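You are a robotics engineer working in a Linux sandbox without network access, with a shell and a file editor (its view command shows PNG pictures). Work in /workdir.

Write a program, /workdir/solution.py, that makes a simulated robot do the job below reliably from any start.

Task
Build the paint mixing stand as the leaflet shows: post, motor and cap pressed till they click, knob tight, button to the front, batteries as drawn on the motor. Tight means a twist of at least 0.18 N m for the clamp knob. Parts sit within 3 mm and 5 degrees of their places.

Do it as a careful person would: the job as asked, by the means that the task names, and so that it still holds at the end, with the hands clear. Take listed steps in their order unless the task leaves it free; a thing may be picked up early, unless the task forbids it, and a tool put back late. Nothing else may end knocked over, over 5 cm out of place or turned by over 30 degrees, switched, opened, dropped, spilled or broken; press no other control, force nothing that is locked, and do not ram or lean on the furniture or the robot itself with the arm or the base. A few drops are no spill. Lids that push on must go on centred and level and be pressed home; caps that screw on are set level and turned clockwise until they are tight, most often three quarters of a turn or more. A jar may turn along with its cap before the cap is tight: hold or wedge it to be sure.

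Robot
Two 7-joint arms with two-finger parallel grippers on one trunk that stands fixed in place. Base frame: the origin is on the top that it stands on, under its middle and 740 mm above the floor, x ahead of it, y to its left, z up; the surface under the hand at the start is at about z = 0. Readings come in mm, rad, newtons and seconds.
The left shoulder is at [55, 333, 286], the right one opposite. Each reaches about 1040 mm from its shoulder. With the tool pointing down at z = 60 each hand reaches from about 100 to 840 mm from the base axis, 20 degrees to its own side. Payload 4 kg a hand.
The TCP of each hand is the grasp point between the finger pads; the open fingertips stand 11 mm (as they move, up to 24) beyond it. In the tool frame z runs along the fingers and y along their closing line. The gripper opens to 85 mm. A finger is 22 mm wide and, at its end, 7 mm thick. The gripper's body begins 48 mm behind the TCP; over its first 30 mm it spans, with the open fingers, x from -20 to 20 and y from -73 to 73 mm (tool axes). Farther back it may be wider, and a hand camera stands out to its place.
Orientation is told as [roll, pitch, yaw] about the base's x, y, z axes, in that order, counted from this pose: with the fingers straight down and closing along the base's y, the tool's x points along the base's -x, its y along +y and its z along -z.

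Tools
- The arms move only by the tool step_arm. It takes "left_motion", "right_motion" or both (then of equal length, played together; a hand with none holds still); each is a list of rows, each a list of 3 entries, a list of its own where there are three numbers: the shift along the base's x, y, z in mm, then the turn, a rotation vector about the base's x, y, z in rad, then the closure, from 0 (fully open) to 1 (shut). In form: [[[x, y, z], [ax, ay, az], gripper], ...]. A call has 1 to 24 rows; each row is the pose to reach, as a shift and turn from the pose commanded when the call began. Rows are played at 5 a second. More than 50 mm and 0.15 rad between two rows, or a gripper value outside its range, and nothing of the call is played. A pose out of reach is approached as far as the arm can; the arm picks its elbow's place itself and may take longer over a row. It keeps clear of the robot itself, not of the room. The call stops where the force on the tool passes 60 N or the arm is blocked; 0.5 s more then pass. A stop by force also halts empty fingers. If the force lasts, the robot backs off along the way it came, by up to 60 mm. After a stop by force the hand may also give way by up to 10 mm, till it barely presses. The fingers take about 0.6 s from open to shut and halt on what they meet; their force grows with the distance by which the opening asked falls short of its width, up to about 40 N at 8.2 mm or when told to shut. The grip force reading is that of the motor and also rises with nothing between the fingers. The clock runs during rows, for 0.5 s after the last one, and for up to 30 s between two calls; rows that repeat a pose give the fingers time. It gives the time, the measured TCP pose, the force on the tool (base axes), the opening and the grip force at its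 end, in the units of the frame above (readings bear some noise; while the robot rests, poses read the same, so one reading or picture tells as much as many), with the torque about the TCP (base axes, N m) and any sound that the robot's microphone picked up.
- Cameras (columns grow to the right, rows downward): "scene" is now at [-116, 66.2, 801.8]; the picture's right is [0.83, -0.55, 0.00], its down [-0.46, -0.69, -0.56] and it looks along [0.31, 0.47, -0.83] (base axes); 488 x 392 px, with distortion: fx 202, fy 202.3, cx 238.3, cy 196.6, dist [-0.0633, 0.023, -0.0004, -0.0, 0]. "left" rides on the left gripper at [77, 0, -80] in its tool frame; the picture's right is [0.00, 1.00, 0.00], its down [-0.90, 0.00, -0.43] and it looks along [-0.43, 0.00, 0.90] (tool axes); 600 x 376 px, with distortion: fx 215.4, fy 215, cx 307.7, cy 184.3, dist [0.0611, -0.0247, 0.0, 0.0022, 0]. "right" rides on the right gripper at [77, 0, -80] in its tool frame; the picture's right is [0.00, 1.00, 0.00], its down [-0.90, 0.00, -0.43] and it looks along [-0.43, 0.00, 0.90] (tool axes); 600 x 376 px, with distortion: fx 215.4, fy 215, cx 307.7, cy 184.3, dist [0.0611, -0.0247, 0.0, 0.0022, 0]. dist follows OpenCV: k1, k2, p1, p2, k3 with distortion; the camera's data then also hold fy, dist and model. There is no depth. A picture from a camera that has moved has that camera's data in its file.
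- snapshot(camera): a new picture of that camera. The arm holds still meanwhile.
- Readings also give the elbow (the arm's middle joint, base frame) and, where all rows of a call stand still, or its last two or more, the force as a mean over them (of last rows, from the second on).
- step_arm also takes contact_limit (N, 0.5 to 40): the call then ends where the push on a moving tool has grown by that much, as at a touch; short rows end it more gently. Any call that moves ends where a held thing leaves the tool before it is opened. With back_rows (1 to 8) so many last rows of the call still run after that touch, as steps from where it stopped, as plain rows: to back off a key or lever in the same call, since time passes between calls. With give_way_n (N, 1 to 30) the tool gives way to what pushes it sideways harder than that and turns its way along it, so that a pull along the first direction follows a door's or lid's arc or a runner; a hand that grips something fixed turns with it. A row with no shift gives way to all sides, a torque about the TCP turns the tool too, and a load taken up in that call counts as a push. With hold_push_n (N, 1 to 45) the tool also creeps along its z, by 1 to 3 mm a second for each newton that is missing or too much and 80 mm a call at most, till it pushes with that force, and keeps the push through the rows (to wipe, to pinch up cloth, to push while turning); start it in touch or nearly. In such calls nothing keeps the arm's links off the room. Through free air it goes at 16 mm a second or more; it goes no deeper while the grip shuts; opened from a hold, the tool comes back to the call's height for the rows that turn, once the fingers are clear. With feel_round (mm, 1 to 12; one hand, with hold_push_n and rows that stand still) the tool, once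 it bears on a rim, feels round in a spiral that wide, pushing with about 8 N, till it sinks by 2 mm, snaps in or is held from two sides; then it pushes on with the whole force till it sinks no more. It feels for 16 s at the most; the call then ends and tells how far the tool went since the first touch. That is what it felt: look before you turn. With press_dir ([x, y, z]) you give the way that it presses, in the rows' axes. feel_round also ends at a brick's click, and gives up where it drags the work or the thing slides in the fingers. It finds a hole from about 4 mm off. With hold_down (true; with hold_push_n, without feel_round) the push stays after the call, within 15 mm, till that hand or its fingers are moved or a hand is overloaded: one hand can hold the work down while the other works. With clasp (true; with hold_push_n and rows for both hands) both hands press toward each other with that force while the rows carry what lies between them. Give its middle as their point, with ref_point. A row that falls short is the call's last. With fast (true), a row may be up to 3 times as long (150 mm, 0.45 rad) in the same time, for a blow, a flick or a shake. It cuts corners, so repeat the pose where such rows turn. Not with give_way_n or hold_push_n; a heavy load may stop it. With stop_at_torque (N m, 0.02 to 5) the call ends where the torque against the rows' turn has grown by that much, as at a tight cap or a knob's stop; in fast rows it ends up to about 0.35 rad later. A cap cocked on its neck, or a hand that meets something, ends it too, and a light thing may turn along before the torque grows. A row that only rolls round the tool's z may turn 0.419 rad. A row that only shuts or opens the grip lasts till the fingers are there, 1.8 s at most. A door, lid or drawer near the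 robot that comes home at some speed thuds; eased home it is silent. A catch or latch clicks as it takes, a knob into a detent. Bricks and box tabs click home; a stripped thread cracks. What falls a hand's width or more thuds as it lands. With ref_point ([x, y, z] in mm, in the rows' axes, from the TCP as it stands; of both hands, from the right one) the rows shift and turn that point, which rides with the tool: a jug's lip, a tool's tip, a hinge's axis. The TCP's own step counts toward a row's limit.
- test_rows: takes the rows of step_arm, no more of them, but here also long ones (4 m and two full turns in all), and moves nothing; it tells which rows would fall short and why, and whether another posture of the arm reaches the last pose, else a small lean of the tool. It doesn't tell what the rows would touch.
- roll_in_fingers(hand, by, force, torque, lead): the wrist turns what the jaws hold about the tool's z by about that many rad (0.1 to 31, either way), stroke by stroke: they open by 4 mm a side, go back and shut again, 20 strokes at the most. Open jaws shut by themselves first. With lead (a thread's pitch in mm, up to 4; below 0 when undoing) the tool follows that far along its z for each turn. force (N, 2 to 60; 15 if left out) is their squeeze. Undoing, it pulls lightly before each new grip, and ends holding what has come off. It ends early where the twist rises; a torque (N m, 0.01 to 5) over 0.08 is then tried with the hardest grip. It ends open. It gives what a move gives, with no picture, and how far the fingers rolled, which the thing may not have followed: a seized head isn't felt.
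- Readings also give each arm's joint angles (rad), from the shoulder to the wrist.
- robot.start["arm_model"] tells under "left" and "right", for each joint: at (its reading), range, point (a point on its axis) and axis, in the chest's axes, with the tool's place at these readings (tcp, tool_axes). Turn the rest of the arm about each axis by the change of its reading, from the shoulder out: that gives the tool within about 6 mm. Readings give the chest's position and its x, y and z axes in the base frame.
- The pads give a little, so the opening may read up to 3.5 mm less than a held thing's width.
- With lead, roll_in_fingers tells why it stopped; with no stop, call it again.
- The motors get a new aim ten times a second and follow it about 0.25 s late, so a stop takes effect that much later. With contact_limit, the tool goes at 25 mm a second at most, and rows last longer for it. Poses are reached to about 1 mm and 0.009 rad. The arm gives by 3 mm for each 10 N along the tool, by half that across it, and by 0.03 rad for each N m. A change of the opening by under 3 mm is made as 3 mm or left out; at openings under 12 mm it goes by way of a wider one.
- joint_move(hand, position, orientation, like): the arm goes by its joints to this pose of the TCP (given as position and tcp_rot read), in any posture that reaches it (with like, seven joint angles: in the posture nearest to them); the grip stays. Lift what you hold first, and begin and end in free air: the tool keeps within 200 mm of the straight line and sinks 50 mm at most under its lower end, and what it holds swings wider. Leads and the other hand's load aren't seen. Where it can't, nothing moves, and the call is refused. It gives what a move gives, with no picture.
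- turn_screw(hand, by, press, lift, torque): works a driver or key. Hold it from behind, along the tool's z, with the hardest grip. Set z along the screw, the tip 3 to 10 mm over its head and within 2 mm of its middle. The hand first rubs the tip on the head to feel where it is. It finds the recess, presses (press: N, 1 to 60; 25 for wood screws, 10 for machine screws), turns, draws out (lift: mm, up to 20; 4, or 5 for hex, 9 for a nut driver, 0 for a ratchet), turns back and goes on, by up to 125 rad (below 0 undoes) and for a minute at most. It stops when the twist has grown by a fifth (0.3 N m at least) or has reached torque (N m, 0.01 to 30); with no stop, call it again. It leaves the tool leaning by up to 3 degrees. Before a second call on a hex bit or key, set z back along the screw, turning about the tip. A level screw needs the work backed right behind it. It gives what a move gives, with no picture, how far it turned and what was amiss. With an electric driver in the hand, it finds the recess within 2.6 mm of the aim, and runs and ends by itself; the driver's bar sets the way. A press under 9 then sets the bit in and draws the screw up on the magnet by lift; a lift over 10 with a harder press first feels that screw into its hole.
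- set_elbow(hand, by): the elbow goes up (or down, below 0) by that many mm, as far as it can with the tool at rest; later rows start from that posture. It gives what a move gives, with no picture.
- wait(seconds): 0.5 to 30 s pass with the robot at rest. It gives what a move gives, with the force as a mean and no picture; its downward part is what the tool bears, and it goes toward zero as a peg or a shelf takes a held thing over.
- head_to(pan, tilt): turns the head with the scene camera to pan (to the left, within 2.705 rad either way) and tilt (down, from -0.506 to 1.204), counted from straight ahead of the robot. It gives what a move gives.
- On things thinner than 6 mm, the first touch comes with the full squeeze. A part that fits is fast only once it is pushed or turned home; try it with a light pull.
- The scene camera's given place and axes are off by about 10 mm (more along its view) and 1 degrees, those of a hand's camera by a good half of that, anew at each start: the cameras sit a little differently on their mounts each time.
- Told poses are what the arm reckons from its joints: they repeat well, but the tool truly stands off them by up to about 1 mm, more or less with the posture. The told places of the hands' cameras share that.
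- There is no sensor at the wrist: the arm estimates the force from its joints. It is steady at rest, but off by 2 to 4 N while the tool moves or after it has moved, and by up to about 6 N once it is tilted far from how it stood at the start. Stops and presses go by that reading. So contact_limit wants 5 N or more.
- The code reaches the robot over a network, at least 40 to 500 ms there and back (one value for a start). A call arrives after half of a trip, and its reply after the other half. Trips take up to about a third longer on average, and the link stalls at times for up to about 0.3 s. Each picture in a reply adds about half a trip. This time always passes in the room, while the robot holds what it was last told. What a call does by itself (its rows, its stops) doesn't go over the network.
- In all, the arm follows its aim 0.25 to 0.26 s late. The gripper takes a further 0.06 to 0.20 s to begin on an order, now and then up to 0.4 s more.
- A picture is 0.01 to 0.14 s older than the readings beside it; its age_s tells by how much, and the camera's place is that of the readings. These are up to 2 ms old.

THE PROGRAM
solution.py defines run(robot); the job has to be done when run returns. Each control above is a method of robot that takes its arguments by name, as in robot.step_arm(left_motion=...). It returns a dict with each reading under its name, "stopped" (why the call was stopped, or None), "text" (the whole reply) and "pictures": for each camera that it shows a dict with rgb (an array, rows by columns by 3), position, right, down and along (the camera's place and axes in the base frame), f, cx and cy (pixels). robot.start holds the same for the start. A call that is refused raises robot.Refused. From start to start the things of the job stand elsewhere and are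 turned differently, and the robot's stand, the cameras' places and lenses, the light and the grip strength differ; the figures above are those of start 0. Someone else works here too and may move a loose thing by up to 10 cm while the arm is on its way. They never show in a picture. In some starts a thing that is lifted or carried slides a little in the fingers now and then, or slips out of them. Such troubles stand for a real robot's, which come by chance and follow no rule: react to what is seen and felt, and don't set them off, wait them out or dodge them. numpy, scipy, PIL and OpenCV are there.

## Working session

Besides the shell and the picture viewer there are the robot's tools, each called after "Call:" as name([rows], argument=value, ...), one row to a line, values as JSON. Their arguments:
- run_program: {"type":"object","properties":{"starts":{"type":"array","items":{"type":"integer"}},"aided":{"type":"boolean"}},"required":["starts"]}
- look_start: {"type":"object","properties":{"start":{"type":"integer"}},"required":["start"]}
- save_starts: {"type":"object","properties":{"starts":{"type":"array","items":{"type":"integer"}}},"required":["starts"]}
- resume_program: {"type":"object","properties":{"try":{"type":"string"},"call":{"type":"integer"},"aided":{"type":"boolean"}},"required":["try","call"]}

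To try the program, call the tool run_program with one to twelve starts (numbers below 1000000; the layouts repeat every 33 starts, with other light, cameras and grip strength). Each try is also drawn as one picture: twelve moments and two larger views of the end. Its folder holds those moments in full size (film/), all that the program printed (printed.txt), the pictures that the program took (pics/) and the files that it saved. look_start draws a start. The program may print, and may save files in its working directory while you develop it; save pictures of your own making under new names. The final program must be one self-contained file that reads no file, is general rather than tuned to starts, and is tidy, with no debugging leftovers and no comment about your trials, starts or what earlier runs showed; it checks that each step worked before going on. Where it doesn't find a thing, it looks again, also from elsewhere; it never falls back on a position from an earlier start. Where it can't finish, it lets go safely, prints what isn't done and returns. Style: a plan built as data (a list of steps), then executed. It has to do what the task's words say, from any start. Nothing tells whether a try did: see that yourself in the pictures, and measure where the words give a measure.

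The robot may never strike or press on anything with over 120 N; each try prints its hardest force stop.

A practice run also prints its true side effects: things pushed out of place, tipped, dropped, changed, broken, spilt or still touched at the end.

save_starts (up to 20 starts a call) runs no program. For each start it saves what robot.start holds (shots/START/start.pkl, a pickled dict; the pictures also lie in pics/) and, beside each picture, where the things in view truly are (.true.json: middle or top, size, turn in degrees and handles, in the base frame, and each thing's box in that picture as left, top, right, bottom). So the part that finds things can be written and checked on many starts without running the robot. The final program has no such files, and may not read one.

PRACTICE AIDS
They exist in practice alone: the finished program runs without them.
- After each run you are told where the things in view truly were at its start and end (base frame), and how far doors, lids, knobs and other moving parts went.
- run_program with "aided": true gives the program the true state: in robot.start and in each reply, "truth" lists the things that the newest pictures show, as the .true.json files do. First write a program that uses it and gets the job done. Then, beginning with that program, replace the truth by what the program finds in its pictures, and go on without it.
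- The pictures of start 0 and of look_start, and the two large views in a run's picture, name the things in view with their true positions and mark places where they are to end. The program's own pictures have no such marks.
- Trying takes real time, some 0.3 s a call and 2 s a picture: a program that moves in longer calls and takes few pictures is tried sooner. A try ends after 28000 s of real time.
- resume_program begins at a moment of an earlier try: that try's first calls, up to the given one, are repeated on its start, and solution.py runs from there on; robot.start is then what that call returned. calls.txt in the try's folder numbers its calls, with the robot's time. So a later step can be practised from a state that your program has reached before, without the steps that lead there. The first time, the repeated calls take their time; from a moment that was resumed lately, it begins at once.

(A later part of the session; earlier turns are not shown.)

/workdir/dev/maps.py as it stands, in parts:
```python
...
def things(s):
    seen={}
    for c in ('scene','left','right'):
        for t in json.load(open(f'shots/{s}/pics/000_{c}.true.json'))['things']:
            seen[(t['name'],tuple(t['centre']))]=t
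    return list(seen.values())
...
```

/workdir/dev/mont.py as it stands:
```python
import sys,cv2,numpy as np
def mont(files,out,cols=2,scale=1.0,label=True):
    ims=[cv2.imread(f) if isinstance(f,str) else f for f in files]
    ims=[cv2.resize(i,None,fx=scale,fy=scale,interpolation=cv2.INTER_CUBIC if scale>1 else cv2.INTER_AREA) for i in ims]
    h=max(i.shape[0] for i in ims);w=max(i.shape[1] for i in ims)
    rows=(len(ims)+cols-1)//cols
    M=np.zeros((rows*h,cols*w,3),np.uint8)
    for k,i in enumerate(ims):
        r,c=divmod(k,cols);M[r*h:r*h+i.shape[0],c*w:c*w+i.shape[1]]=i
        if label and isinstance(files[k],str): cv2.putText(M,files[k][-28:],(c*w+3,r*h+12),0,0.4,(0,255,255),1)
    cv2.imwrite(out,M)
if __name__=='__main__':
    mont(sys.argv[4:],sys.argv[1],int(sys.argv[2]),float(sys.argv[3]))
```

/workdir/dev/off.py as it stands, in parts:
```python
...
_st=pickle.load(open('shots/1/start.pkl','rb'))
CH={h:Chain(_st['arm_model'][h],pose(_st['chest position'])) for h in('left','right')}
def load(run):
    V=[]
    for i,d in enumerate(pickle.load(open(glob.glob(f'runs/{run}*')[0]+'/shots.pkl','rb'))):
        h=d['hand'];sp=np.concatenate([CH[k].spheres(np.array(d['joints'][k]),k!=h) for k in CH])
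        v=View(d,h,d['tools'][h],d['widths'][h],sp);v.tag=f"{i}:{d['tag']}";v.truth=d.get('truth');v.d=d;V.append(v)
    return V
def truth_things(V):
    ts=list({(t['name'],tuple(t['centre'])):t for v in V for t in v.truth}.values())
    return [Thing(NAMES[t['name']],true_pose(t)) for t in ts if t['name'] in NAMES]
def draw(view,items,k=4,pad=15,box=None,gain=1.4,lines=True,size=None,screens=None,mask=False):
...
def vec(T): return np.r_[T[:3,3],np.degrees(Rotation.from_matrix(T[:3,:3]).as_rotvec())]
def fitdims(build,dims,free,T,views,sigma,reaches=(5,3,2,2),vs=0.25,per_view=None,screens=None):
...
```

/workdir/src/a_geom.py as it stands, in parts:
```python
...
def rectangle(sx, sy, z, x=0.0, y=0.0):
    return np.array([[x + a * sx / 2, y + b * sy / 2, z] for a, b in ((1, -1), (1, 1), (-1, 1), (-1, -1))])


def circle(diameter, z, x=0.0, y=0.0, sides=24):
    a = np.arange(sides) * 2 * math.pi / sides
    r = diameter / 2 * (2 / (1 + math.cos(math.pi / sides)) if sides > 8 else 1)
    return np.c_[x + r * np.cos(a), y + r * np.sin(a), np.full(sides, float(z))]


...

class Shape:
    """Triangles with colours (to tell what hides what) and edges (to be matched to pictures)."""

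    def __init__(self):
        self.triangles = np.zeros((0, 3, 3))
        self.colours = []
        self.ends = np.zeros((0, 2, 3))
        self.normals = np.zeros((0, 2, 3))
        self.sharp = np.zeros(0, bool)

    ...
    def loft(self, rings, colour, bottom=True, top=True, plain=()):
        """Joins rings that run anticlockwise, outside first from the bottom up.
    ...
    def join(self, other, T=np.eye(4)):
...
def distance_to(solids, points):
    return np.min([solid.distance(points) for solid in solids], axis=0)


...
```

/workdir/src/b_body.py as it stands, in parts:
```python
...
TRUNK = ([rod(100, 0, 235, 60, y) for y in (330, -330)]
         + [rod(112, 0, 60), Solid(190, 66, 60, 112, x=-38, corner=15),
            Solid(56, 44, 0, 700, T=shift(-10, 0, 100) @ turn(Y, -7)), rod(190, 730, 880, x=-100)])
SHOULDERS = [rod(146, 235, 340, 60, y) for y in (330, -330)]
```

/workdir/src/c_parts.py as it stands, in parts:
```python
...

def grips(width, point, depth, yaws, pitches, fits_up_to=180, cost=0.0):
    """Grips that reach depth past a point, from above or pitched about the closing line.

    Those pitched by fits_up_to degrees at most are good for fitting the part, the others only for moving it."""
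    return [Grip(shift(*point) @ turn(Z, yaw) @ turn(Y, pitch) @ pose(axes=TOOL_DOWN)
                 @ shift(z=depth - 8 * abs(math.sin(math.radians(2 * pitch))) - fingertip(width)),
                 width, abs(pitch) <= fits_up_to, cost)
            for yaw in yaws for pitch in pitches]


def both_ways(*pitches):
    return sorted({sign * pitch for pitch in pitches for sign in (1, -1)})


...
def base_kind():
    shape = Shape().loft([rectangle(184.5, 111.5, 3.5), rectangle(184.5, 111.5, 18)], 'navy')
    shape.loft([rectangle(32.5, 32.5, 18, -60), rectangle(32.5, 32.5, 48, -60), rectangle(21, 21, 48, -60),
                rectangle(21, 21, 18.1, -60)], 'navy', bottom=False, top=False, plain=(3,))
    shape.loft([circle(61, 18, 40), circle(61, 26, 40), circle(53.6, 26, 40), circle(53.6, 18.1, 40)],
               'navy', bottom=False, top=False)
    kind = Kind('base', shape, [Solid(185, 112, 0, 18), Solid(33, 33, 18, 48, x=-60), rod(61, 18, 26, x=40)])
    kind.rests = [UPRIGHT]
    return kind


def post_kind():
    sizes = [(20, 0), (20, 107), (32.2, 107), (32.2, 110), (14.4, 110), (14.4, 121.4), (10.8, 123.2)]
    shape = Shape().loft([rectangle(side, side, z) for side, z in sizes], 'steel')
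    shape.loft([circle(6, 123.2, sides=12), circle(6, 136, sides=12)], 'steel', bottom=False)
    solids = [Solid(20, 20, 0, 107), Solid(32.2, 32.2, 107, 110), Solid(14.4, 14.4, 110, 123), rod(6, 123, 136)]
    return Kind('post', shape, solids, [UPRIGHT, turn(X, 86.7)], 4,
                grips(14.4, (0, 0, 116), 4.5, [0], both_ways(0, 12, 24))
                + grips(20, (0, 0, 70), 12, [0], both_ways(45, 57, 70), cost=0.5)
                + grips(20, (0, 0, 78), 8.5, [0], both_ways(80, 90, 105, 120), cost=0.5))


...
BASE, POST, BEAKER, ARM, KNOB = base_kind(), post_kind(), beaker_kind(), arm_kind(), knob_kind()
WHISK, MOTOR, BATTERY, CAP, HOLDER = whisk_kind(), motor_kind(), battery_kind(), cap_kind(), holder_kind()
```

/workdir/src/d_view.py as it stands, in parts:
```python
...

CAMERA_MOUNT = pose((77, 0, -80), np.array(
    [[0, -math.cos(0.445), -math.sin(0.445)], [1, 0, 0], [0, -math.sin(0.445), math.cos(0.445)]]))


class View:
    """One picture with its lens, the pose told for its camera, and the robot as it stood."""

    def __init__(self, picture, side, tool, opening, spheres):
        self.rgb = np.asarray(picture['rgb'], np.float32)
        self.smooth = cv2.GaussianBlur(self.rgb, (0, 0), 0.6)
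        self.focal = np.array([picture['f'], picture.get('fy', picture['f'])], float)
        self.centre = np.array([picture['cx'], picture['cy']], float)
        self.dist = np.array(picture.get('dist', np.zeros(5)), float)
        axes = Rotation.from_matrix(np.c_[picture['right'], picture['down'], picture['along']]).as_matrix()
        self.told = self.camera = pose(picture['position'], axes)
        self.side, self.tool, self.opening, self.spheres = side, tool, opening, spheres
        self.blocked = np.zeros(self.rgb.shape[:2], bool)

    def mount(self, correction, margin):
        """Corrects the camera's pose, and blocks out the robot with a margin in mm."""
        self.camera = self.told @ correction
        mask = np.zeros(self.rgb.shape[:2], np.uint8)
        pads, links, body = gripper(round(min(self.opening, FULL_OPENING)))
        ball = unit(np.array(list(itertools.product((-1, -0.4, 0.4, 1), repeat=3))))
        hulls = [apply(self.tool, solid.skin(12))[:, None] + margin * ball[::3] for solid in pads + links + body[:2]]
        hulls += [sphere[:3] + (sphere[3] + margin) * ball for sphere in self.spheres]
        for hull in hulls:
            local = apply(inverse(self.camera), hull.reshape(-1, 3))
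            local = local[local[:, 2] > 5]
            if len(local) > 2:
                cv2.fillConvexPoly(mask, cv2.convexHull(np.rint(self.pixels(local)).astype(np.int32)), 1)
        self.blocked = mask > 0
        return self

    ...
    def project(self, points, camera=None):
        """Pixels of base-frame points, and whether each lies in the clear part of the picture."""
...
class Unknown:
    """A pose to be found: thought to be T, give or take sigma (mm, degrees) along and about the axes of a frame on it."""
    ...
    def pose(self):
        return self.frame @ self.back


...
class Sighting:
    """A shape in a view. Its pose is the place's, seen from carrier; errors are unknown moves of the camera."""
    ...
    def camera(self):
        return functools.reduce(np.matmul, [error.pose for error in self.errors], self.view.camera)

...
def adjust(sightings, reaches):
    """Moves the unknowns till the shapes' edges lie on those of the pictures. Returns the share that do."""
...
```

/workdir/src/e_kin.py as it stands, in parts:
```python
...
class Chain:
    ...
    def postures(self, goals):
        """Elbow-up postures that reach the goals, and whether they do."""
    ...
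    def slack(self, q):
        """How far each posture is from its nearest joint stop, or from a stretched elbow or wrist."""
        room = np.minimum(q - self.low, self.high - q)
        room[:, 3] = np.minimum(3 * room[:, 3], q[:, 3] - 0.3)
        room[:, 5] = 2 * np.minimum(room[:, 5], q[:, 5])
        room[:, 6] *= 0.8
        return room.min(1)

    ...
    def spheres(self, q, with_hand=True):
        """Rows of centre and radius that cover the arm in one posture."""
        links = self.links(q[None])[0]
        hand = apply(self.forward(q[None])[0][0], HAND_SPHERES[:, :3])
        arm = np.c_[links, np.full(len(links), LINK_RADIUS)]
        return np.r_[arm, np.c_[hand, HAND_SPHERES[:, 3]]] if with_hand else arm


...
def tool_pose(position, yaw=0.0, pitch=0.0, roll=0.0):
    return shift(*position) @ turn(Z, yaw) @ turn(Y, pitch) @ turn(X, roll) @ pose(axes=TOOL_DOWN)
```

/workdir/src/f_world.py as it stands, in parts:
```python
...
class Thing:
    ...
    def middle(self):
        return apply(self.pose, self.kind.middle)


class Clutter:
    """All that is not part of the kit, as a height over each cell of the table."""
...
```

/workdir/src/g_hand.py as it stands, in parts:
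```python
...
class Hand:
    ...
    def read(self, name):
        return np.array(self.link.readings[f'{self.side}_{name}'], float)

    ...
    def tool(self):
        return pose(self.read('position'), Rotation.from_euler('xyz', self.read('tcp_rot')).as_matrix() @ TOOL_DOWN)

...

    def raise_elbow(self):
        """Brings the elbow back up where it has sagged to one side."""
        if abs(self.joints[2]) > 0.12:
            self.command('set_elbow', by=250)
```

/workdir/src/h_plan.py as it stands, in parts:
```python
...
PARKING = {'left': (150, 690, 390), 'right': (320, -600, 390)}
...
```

View /workdir/dev/m.png

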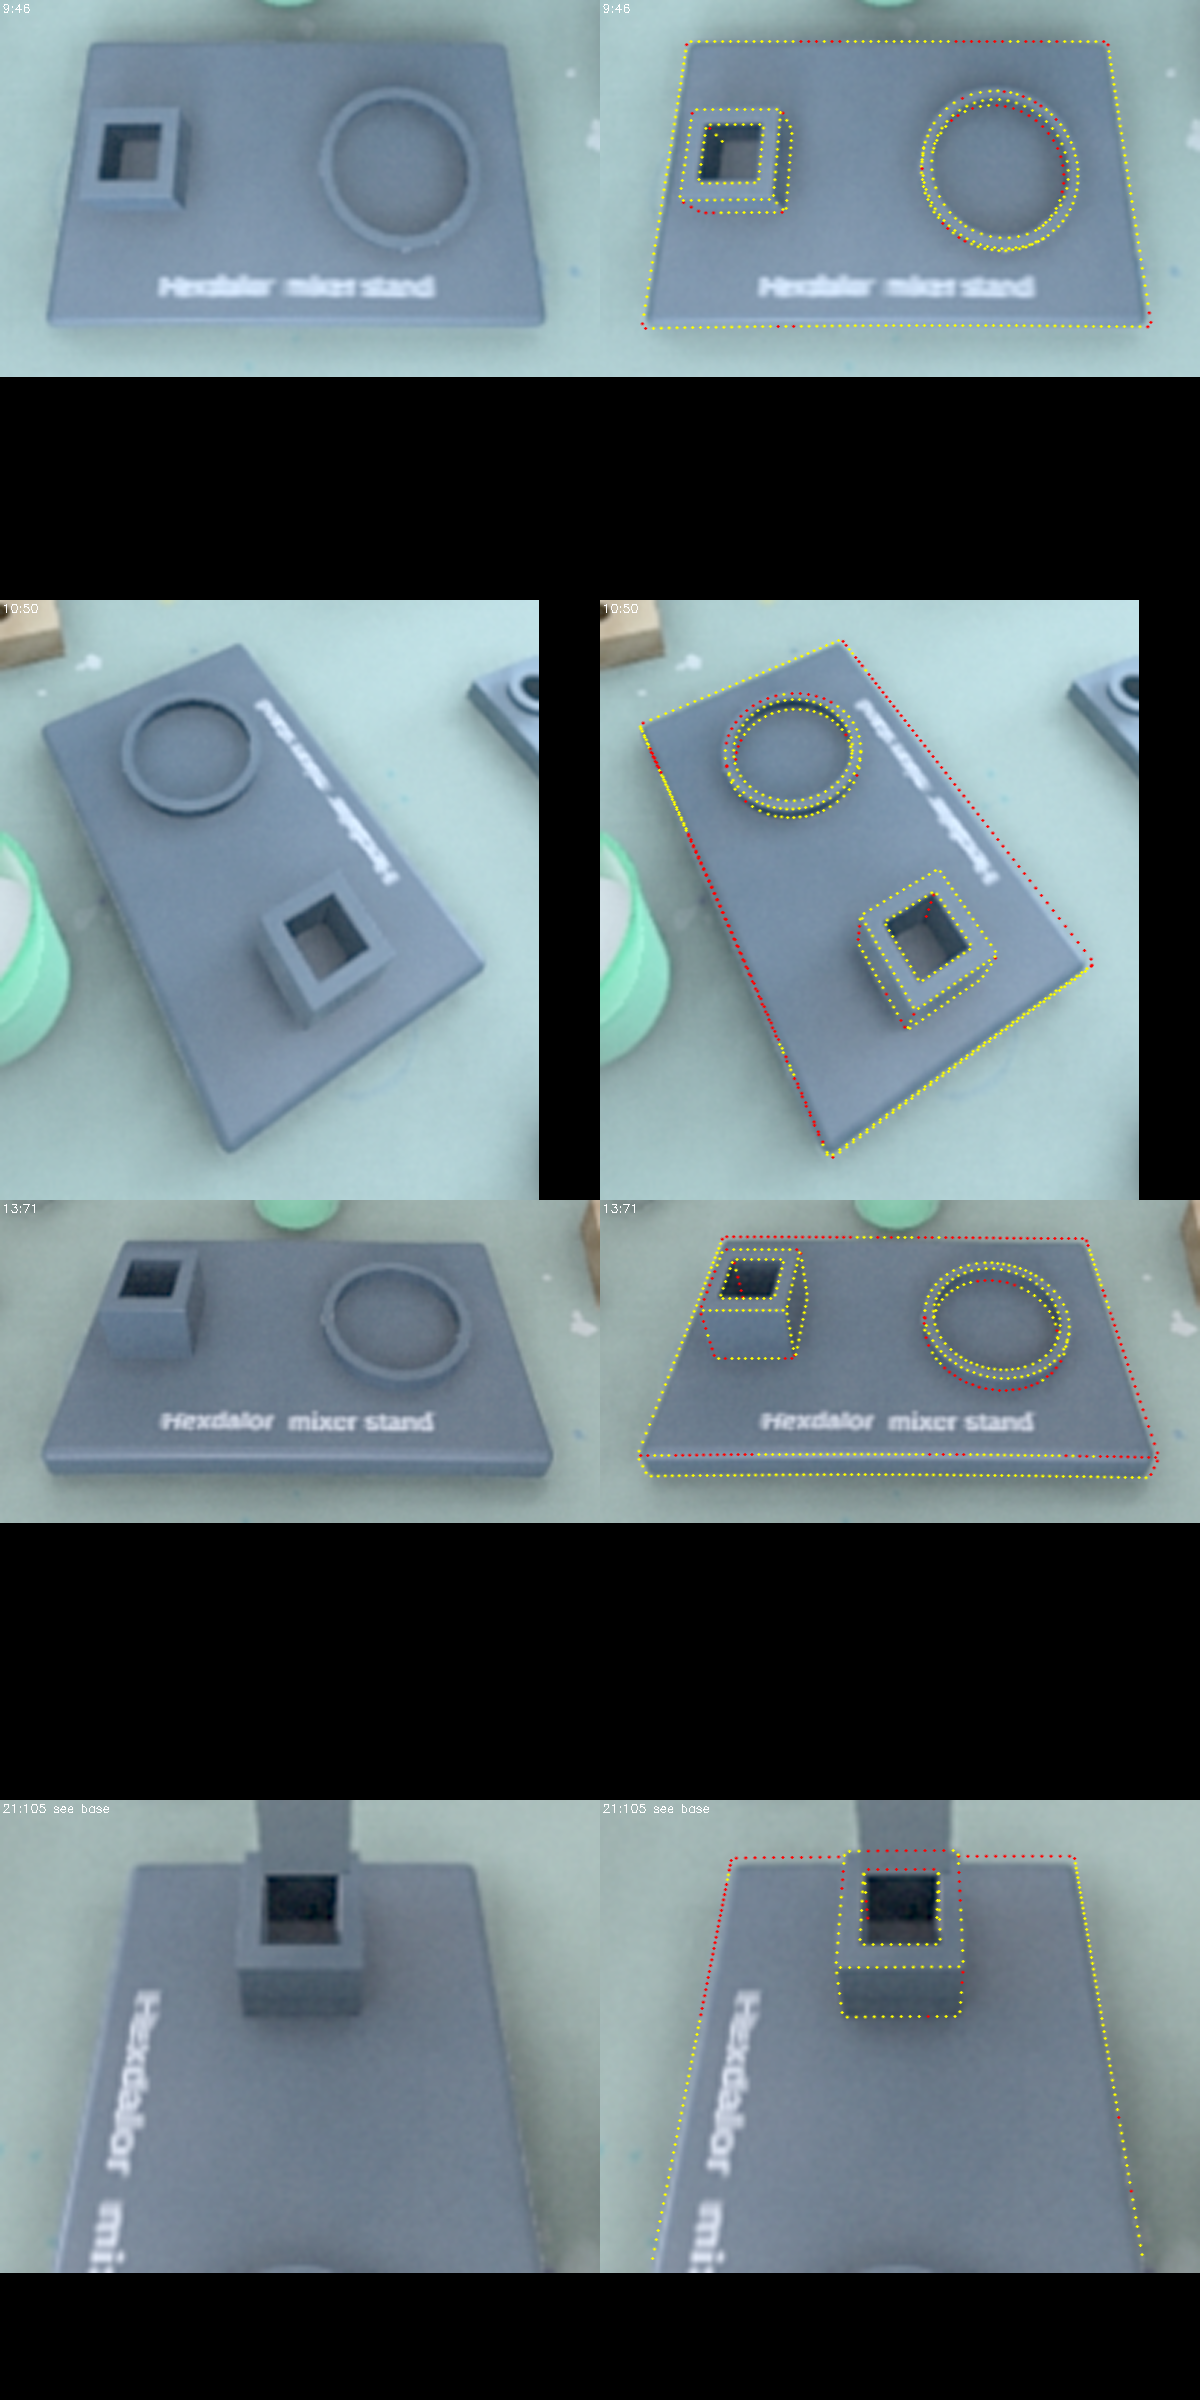

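```bash
cd /workdir && python - <<'E'
import re
p='src/a_geom.py';s=open(p).read()
s=s.replace('''class Shape:
    """Triangles''','''def slab(sx, sy, low, high, radius):
    """The rings of a box whose upper and lower edges are rounded."""
    arc = [(radius * (1 - math.cos(a)), radius * (1 - math.sin(a))) for a in np.radians([0, 30, 60, 90])]
    return ([rectangle(sx - 2 * inset, sy - 2 * inset, low + drop) for inset, drop in arc[::-1]]
            + [rectangle(sx - 2 * inset, sy - 2 * inset, high - drop) for inset, drop in arc])


class Shape:
    """Triangles''')
open(p,'w').write(s)
E
cat > dev/c4.py <<'E'
exec(open('dev/off.py').read())
V=load('012');T=truth_things(V[:9])
for v in V: v.told=v.tool@CAMERA_MOUNT
def base(L=185,W=112,H=18,r=3,so=32.5,si=21,sh=48,sx=-60,ro=61,ri=53.6,rh=26,rx=40,z0=0):
    shape = Shape().loft(slab(L,W,z0,H,r), 'navy')
    shape.loft([rectangle(so, so, H, sx), rectangle(so,so, sh, sx), rectangle(si, si, sh, sx), rectangle(si, si, H+.1, sx)], 'navy', bottom=False, top=False, plain=(3,))
    shape.loft([circle(ro, H, rx), circle(ro, rh, rx), circle(ri, rh, rx), circle(ri, H+.1, rx)], 'navy', bottom=False, top=False)
    return shape
def calib(views,things,reaches=(12,8,5,3,2,2)):
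    for v in views: v.mount(np.eye(4),8)
    M={h:Unknown(np.eye(4),[6,6,6,.7,.7,.7]) for h in CH};U={t:Unknown(t.pose,[3,3,1,.05,.05,2]) for t in things}
    S=[]
    for v in views:
        sh=Unknown(np.eye(4),[.5,.5,.5,.06,.06,.06]);v.sh=sh
        S+=[Sighting(v,t.kind.shape,U[t],None,(M[v.side],sh)) for t in things]
    t0=time.time();s=adjust(S,reaches)
    print('support %.2f'%s,'%.1fs'%(time.time()-t0),{h:vec(M[h].pose) for h in M},vec(U[things[0]].pose))
    a=np.array([vec(v.sh.pose) for v in views[2:]]);print(np.sqrt((a**2).mean(0)),(a[:,:3]**2).mean()**.5)
    return M,U
B=[t for t in T if t.kind is BASE];big=B+[t for t in T if t.kind in(ARM,HOLDER,CAP,KNOB)]
d=dict(L=185,W=112,H=18,r=3,so=32.5,si=21,sh=48,sx=-60,ro=61,ri=53.6,rh=26,rx=40,z0=0)
for it in range(3):
    BASE.shape=base(**d)
    calib(V[:17],B)
    M,U=calib(V[:17],big)
    for v in V: v.mount(M[v.side].pose,1.5)
    d,P,_=fitdims(base,d,['L','W','r','so','si','sh','sx','ro','ri','rh','rx','z0'],U[B[0]].pose,V[2:17],[3,3,1,.05,.05,2],vs=.4)
pickle.dump({h:M[h].pose for h in M},open('dev/cal012.pkl','wb'))
ims=[]
for k in (ARM,CAP,KNOB,MOTOR,HOLDER):
    t=[t for t in T if t.kind is k][0];P=U[t].pose if t in U else t.pose
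    vs=sorted([v for v in V[:26] if v.project(t.middle[None])[1][0]],key=lambda v:np.linalg.norm(v.camera[:3,3]-t.middle))[:3]
    ims+=[draw(v,[(k.shape,P)],size=300,lines=l,gain=1.8,pad=6) for v in vs for l in (0,1)]
mont(ims,'dev/m.png',6)
E
python dev/c4.py
```

```text
support 0.70 0.5s {'left': array([-3.27, -1.86,  7.36,  0.14, -0.05, -0.39]), 'right': array([ 1.12,  0.77, -3.33, -0.15,  0.05, -0.09])} [295.16 124.85   0.47   0.06  -0.09 -89.82]
[0.45 0.55 0.37 0.05 0.04 0.03] 0.46233868952283896
support 0.77 1.2s {'left': array([-4.14, -2.8 ,  9.43,  0.03,  0.07, -0.23]), 'right': array([ 0.78, -1.48, -1.91, -0.38,  0.07, -0.06])} [294.8  124.78  -0.8    0.06  -0.11 -89.9 ]
[0.47 0.42 0.44 0.05 0.04 0.04] 0.4420476495636693
L=183.42(0.16) W=109.71(0.13) r=2.70(0.21) so=32.48(0.07) si=20.74(0.10) sh=47.94(0.13) sx=-60.23(0.07) ro=53.97(0.11) ri=53.91(0.11) rh=25.92(0.15) rx=40.19(0.07) z0=0.61(0.25) support 0.78
  pose [295.17 124.93   0.05] yaw -89.94 lean 0.29
support 0.77 0.6s {'left': array([-4.34, -3.51,  8.73, -0.  ,  0.17, -0.38]), 'right': array([ 0.21, -0.74, -2.07, -0.3 ,  0.17, -0.04])} [295.47 124.73   0.46   0.14  -0.13 -89.83]
[0.42 0.63 0.62 0.06 0.03 0.02] 0.5665469437225898
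support 0.81 1.4s {'left': array([-4.21, -3.  ,  9.92,  0.  ,  0.1 , -0.27]), 'right': array([ 0.88, -1.7 , -1.63, -0.41,  0.07, -0.11])} [294.93 124.81  -0.2    0.12  -0.13 -89.9 ]
[0.34 0.3  0.35 0.05 0.04 0.03] 0.3300818946226917
L=183.21(0.16) W=109.67(0.13) r=2.84(0.21) so=32.46(0.07) si=20.71(0.10) sh=47.82(0.13) sx=-60.17(0.07) ro=53.76(0.09) ri=53.75(0.09) rh=25.85(0.11) rx=40.09(0.06) z0=0.61(0.25) support 0.79
  pose [295.1  124.93   0.11] yaw -89.92 lean 0.33
support 0.77 0.5s {'left': array([-4.24, -3.61,  9.06, -0.04,  0.14, -0.28]), 'right': array([ 0.42, -0.74, -1.78, -0.31,  0.12,  0.  ])} [295.47 124.77   0.66   0.14  -0.13 -89.92]
[0.43 0.62 0.62 0.06 0.03 0.02] 0.561882303689715
support 0.81 1.3s {'left': array([-4.18, -3.03, 10.22,  0.01,  0.1 , -0.27]), 'right': array([ 0.89, -1.75, -1.31, -0.41,  0.06, -0.11])} [294.93 124.81  -0.11   0.13  -0.13 -89.9 ]
[0.33 0.29 0.31 0.05 0.04 0.03] 0.3106389366902157
L=183.06(0.16) W=109.59(0.13) r=2.83(0.21) so=32.43(0.07) si=20.70(0.10) sh=47.81(0.13) sx=-60.12(0.07) ro=53.71(0.09) ri=53.70(0.09) rh=25.85(0.11) rx=40.06(0.06) z0=0.65(0.25) support 0.79
  pose [295.11 124.93   0.04] yaw -89.92 lean 0.33
```

View /workdir/dev/m.png

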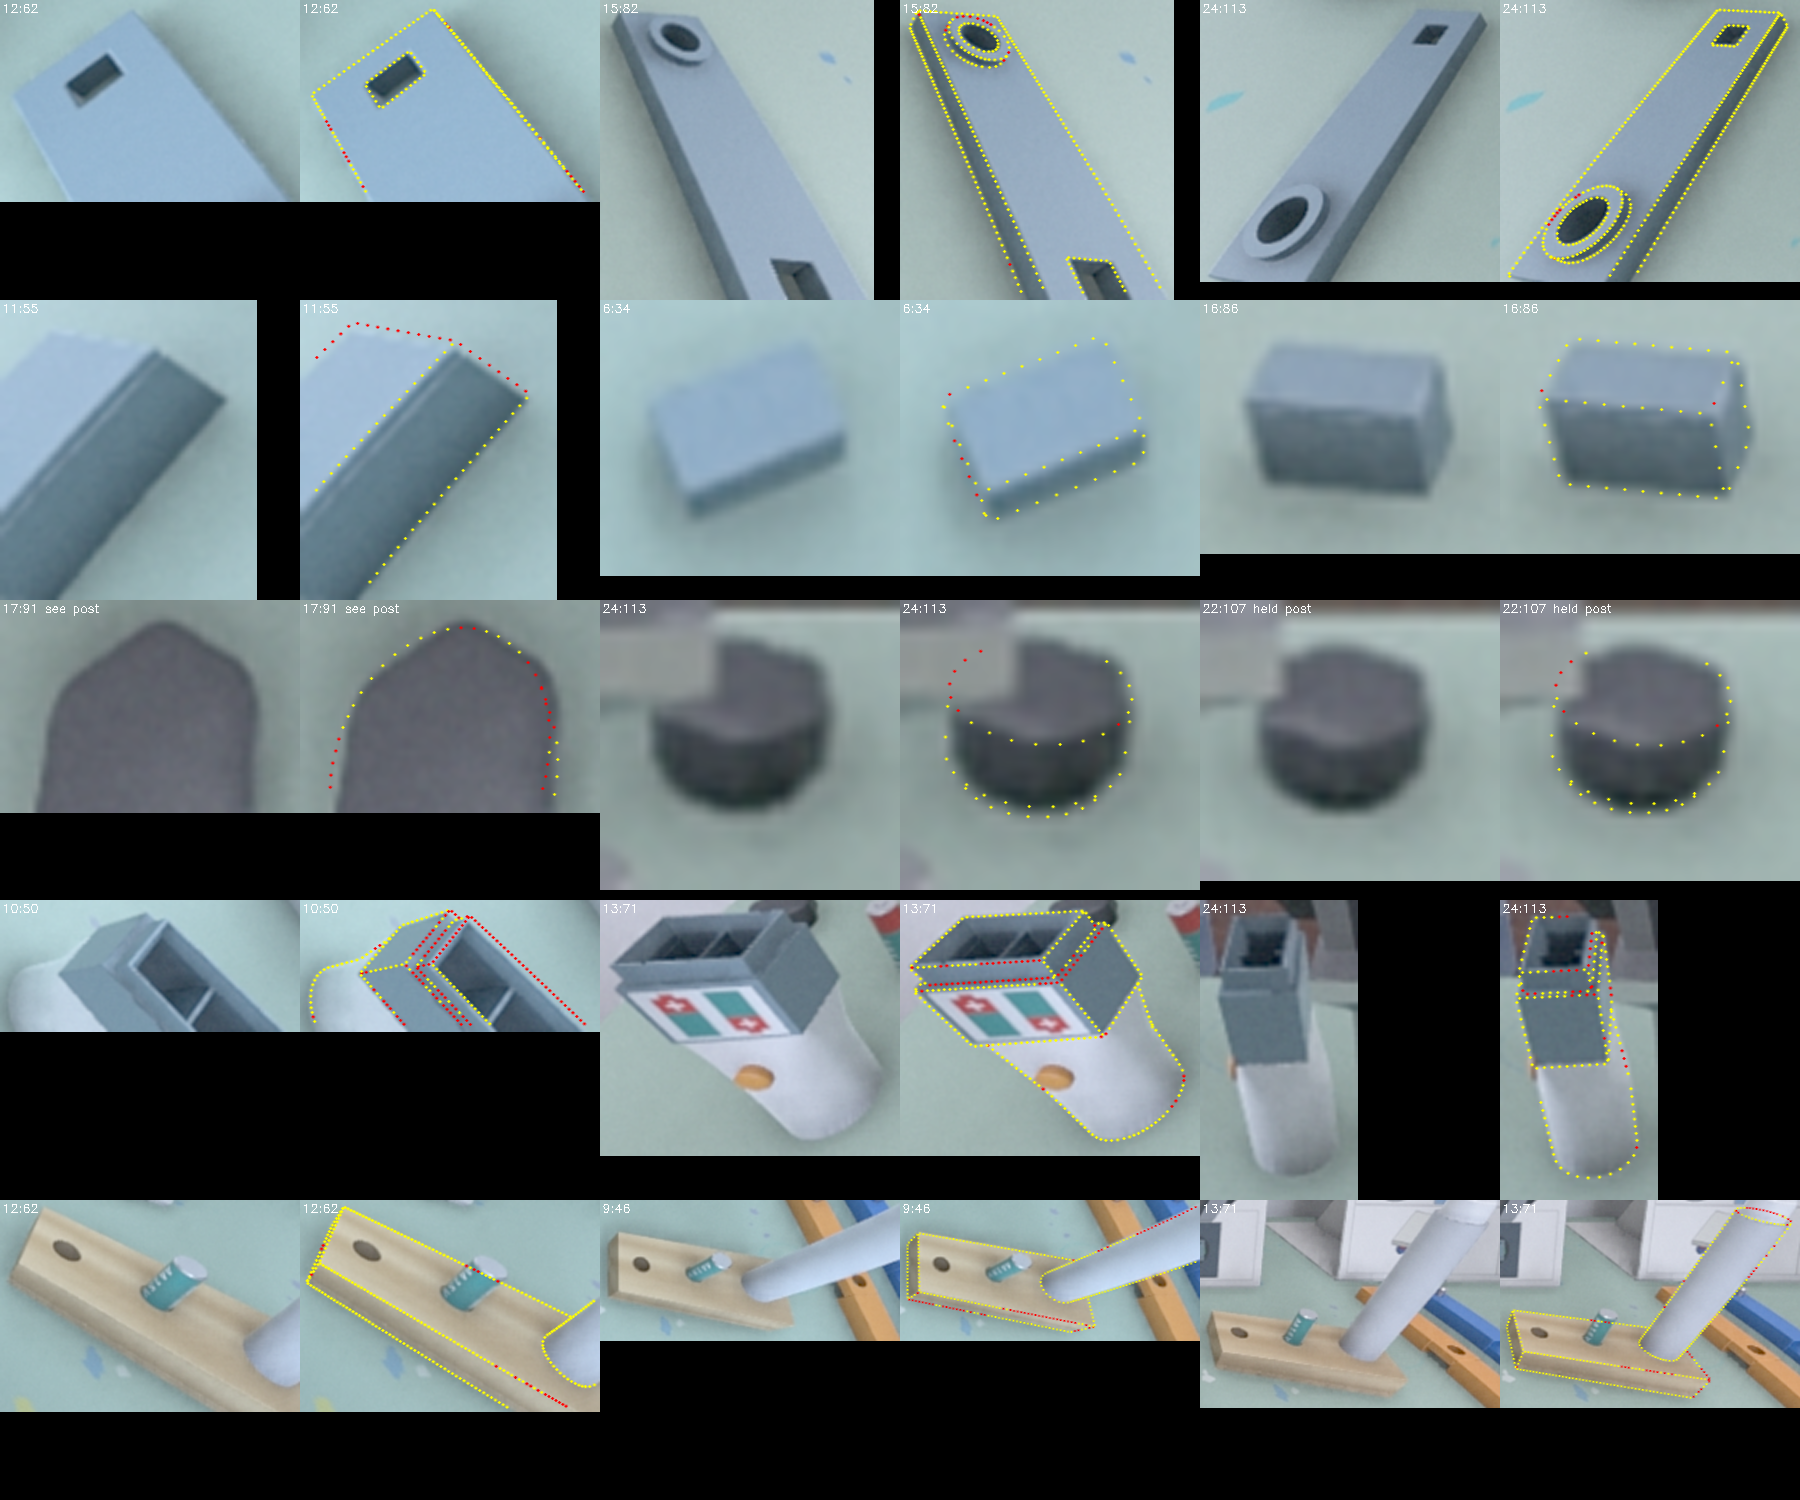

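```bash
cd /workdir && python - <<'E'
p='src/c_parts.py';s=open(p).read()
s=s.replace("Shape().loft([rectangle(184.5, 111.5, 3.5), rectangle(184.5, 111.5, 18)], 'navy')","Shape().loft(slab(183.2, 109.8, 0.5, 18, 2.8), 'navy')")
s=s.replace("rectangle(21, 21, 48, -60),\n                rectangle(21, 21, 18.1, -60)]","rectangle(20.7, 20.7, 48, -60),\n                rectangle(20.7, 20.7, 18.1, -60)]")
s=s.replace('''def grips(width, point, depth, yaws, pitches, fits_up_to=180, cost=0.0):''','''def grips(width, point, depth, yaws, pitches, fits_up_to=180, cost=0.0):''')
s=s.replace('''                grips(14.4, (0, 0, 116), 4.5, [0], both_ways(0, 12, 24))
''','''                grips(14.4, (0, 0, 116), 4.5, [0], [0]) + grips(14.4, (0, 0, 116), 4.5, [0], both_ways(12, 24), cost=0.4)
''')
open(p,'w').write(s)

p='src/d_view.py';s=open(p).read()
s=s.replace('''CAMERA_MOUNT = pose((77, 0, -80), np.array(
    [[0, -math.cos(0.445), -math.sin(0.445)], [1, 0, 0], [0, -math.sin(0.445), math.cos(0.445)]]))


class View:
    """One picture with its lens, the pose told for its camera, and the robot as it stood."""
''','''CAMERA_MOUNT = pose((77, 0, -80), np.array(
    [[0, -math.cos(0.445), -math.sin(0.445)], [1, 0, 0], [0, -math.sin(0.445), math.cos(0.445)]]))


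class View:
    """One picture of a hand's camera, with its lens and the robot as it stood."""
''')
s=s.replace('''        axes = Rotation.from_matrix(np.c_[picture['right'], picture['down'], picture['along']]).as_matrix()
        self.told = self.camera = pose(picture['position'], axes)
''','''        self.camera = tool @ CAMERA_MOUNT
''')
s=s.replace('''    def mount(self, correction, margin):
        """Corrects the camera's pose, and blocks out the robot with a margin in mm."""
        self.camera = self.told @ correction
''','''    def mount(self, correction, margin):
        """Corrects the camera's pose, and blocks out the robot with a margin in mm."""
        self.camera = self.tool @ CAMERA_MOUNT @ correction
''')
open(p,'w').write(s)

p='src/g_hand.py';s=open(p).read()
s=s[:s.index("\n    def raise_elbow")]
open(p,'w').write(s)
E
cat > dev/cov.py <<'E'
exec(open('dev/off.py').read())
S=eval(open('dev/sv.txt').read())
cells=Clutter.cells();P=np.dstack([cells,0*cells[...,0]+10]).reshape(-1,3);N=np.zeros(len(P));D=np.zeros((len(P),2));D2=np.zeros(len(P))
pic=_st['pictures']['left']
for h in S:
    o='left' if h=='right' else 'right'
    qo=CH[o].postures(tool_pose(PARKING[o],90)[None])[0][0]
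    for p,yaw in S[h]:
        T=tool_pose(p,yaw,0);q,ok=CH[h].postures(T[None]);print(h,p,yaw,q[0],ok,CH[h].slack(q))
        v=View(pic,h,T,85,np.r_[CH[h].spheres(q[0],False),CH[o].spheres(qo)]).mount(np.eye(4),3)
        uv,seen=v.project(P);d=P-v.camera[:3,3]
        for t in np.linspace(0,.8,30): seen&=distance_to(TRUNK+SHOULDERS,P-t*d)>0
        seen&=np.hypot(d[:,0],d[:,1])<330
        N+=seen;u=d[:,:2]/-d[:,2:];D+=u*seen[:,None];D2+=(u**2).sum(1)*seen
N=N.reshape(cells.shape[:2]);sp=np.sqrt(np.maximum(D2/np.maximum(N.ravel(),1)-((D/np.maximum(N.ravel(),1)[:,None])**2).sum(1),0)).reshape(N.shape)
for i in range(60,5,-3): print('%4d'%cells[i,0,0],''.join('%x'%min(int(n),15) for n in N[i,125:20:-2]),' ',''.join('%d'%min(int(n*10),9) for n in sp[i,125:20:-2]))
print(cells[0,125:20:-20,1])
E
cat > dev/sv.txt <<'E'
{'right': [((515,-150,320),180),((300,-130,320),90),((230,-130,320),0),((230,110,320),0),((515,70,320),180),((150,-50,320),180)],
 'left': [((150,580,320),180),((515,540,320),180),((515,300,320),180),((170,130,320),200),((330,380,320),90),((330,300,320),270),((270,560,320),0)]}
E
python dev/cov.py
```

```text
right (515, -150, 320) 180 [ 0.37  0.44  0.    1.26 -0.    1.45 -0.37] [ True] [0.96]
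right (300, -130, 320) 90 [ 0.7   0.02  0.01  1.8  -0.    1.32 -2.26] [ True] [0.63]
right (230, -130, 320) 0 [ 0.87 -0.1   0.01  1.91  0.    1.33  2.28] [ True] [0.62]
right (230, 110, 320) 0 [ 1.2   0.39  0.    1.32 -0.    1.43  1.94] [ True] [0.89]
right (515, 70, 320) 180 [ 0.72  0.78 -0.    0.66  0.    1.71 -0.72] [ True] [0.36]
right (150, -50, 320) 180 [ 1.26 -0.03  0.    1.84  0.    1.32 -1.26] [ True] [1.44]
left (150, 580, 320) 180 [-1.22 -0.09  0.01  1.91  0.    1.33  1.23] [ True] [1.43]
left (515, 540, 320) 180 [-0.43  0.46  0.    1.21 -0.    1.47  0.44] [ True] [0.91]
left (515, 300, 320) 180 [ 0.06  0.35  0.    1.38 -0.    1.41 -0.06] [ True] [1.08]
left (170, 130, 320) 200 [ 1.07 -0.19  0.01  1.98  0.    1.35 -1.41] [ True] [1.31]
left (330, 380, 320) 90 [-0.17 -0.07  0.01  1.89  0.    1.33  1.76] [ True] [1.04]
left (330, 300, 320) 270 [ 0.12 -0.08  0.01  1.89  0.    1.33 -1.68] [ True] [1.1]
left (270, 560, 320) 0 [-0.83  0.02  0.01  1.8  -0.    1.32 -2.31] [ True] [0.6]
 525 11111122233333444455555555433444333344333333333333221   00000033344444444455555555444666444466444444444444330
 495 11122233444444554455555555433444434444333333333333221   00055555555555444455555555444666646666444444444444330
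 465 12222224444444555545555554544455555553444444444442221   05555555555555444445555554555566666664555555555553330
 435 22222233444444555556555665544455565665554454444433331   55555555555555444445555555555566676666665555555544440
 405 22222233344444555555676655544445676655666655444333332   55555555555555444444565555555556776666555555555444445
 375 22222233334444555555677555544444778666666666543333332   55555555555555444444566555555555776555555555554444445
 345 22222233333444555566655655544567767666666666633333332   55555555555555444455555655555566666555555555544444445
 315 22333344444444666776666667766777777677777766664444443   00444444444444555555555565555665555555555555554444445
 285 22223344444444555666677776655667777666676666665444432   00004444444444444555555555555555555555555555555444421
 255 22222233333333445666666775545556665555555555554333332   00000033333333334444444554444445553333333333333222221
 225 22222233333334556666666776545555665555555555554433332   00000033333334444444444555444444553333333333333322221
 195 22222223333334566666666776555555655555555555554433332   00000003333334444444444555444444533333333333333322221
 165 22222222333334566666666666555555555555555555544433332   00000000333334444444444455444444433333333333333322221
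 135 22222222233333566666666665555555455555555555544433332   00000000033333444444444454444444333333333333333322221
 105 22222222223333566665006665555544445555555555444433332   00000000003333444444004454444433333333333333333322221
  75 11111111111122344300000445545444444455555555444433300   00000000000033344300000334444333333333333333333322200
  45 11111111111111333300000233422222222200033322222222200   00000000000000333300000222422222222200033322222222200
  15 11111111111111222211001222222222221000002222222222220   00000000000000222200000222222222220000002222222222220
 -15 11111111111111111110011111111222221000001112222222210   00000000000000000000000000000222220000000002222222200
[ 735.  535.  335.  135.  -65. -265.]
```

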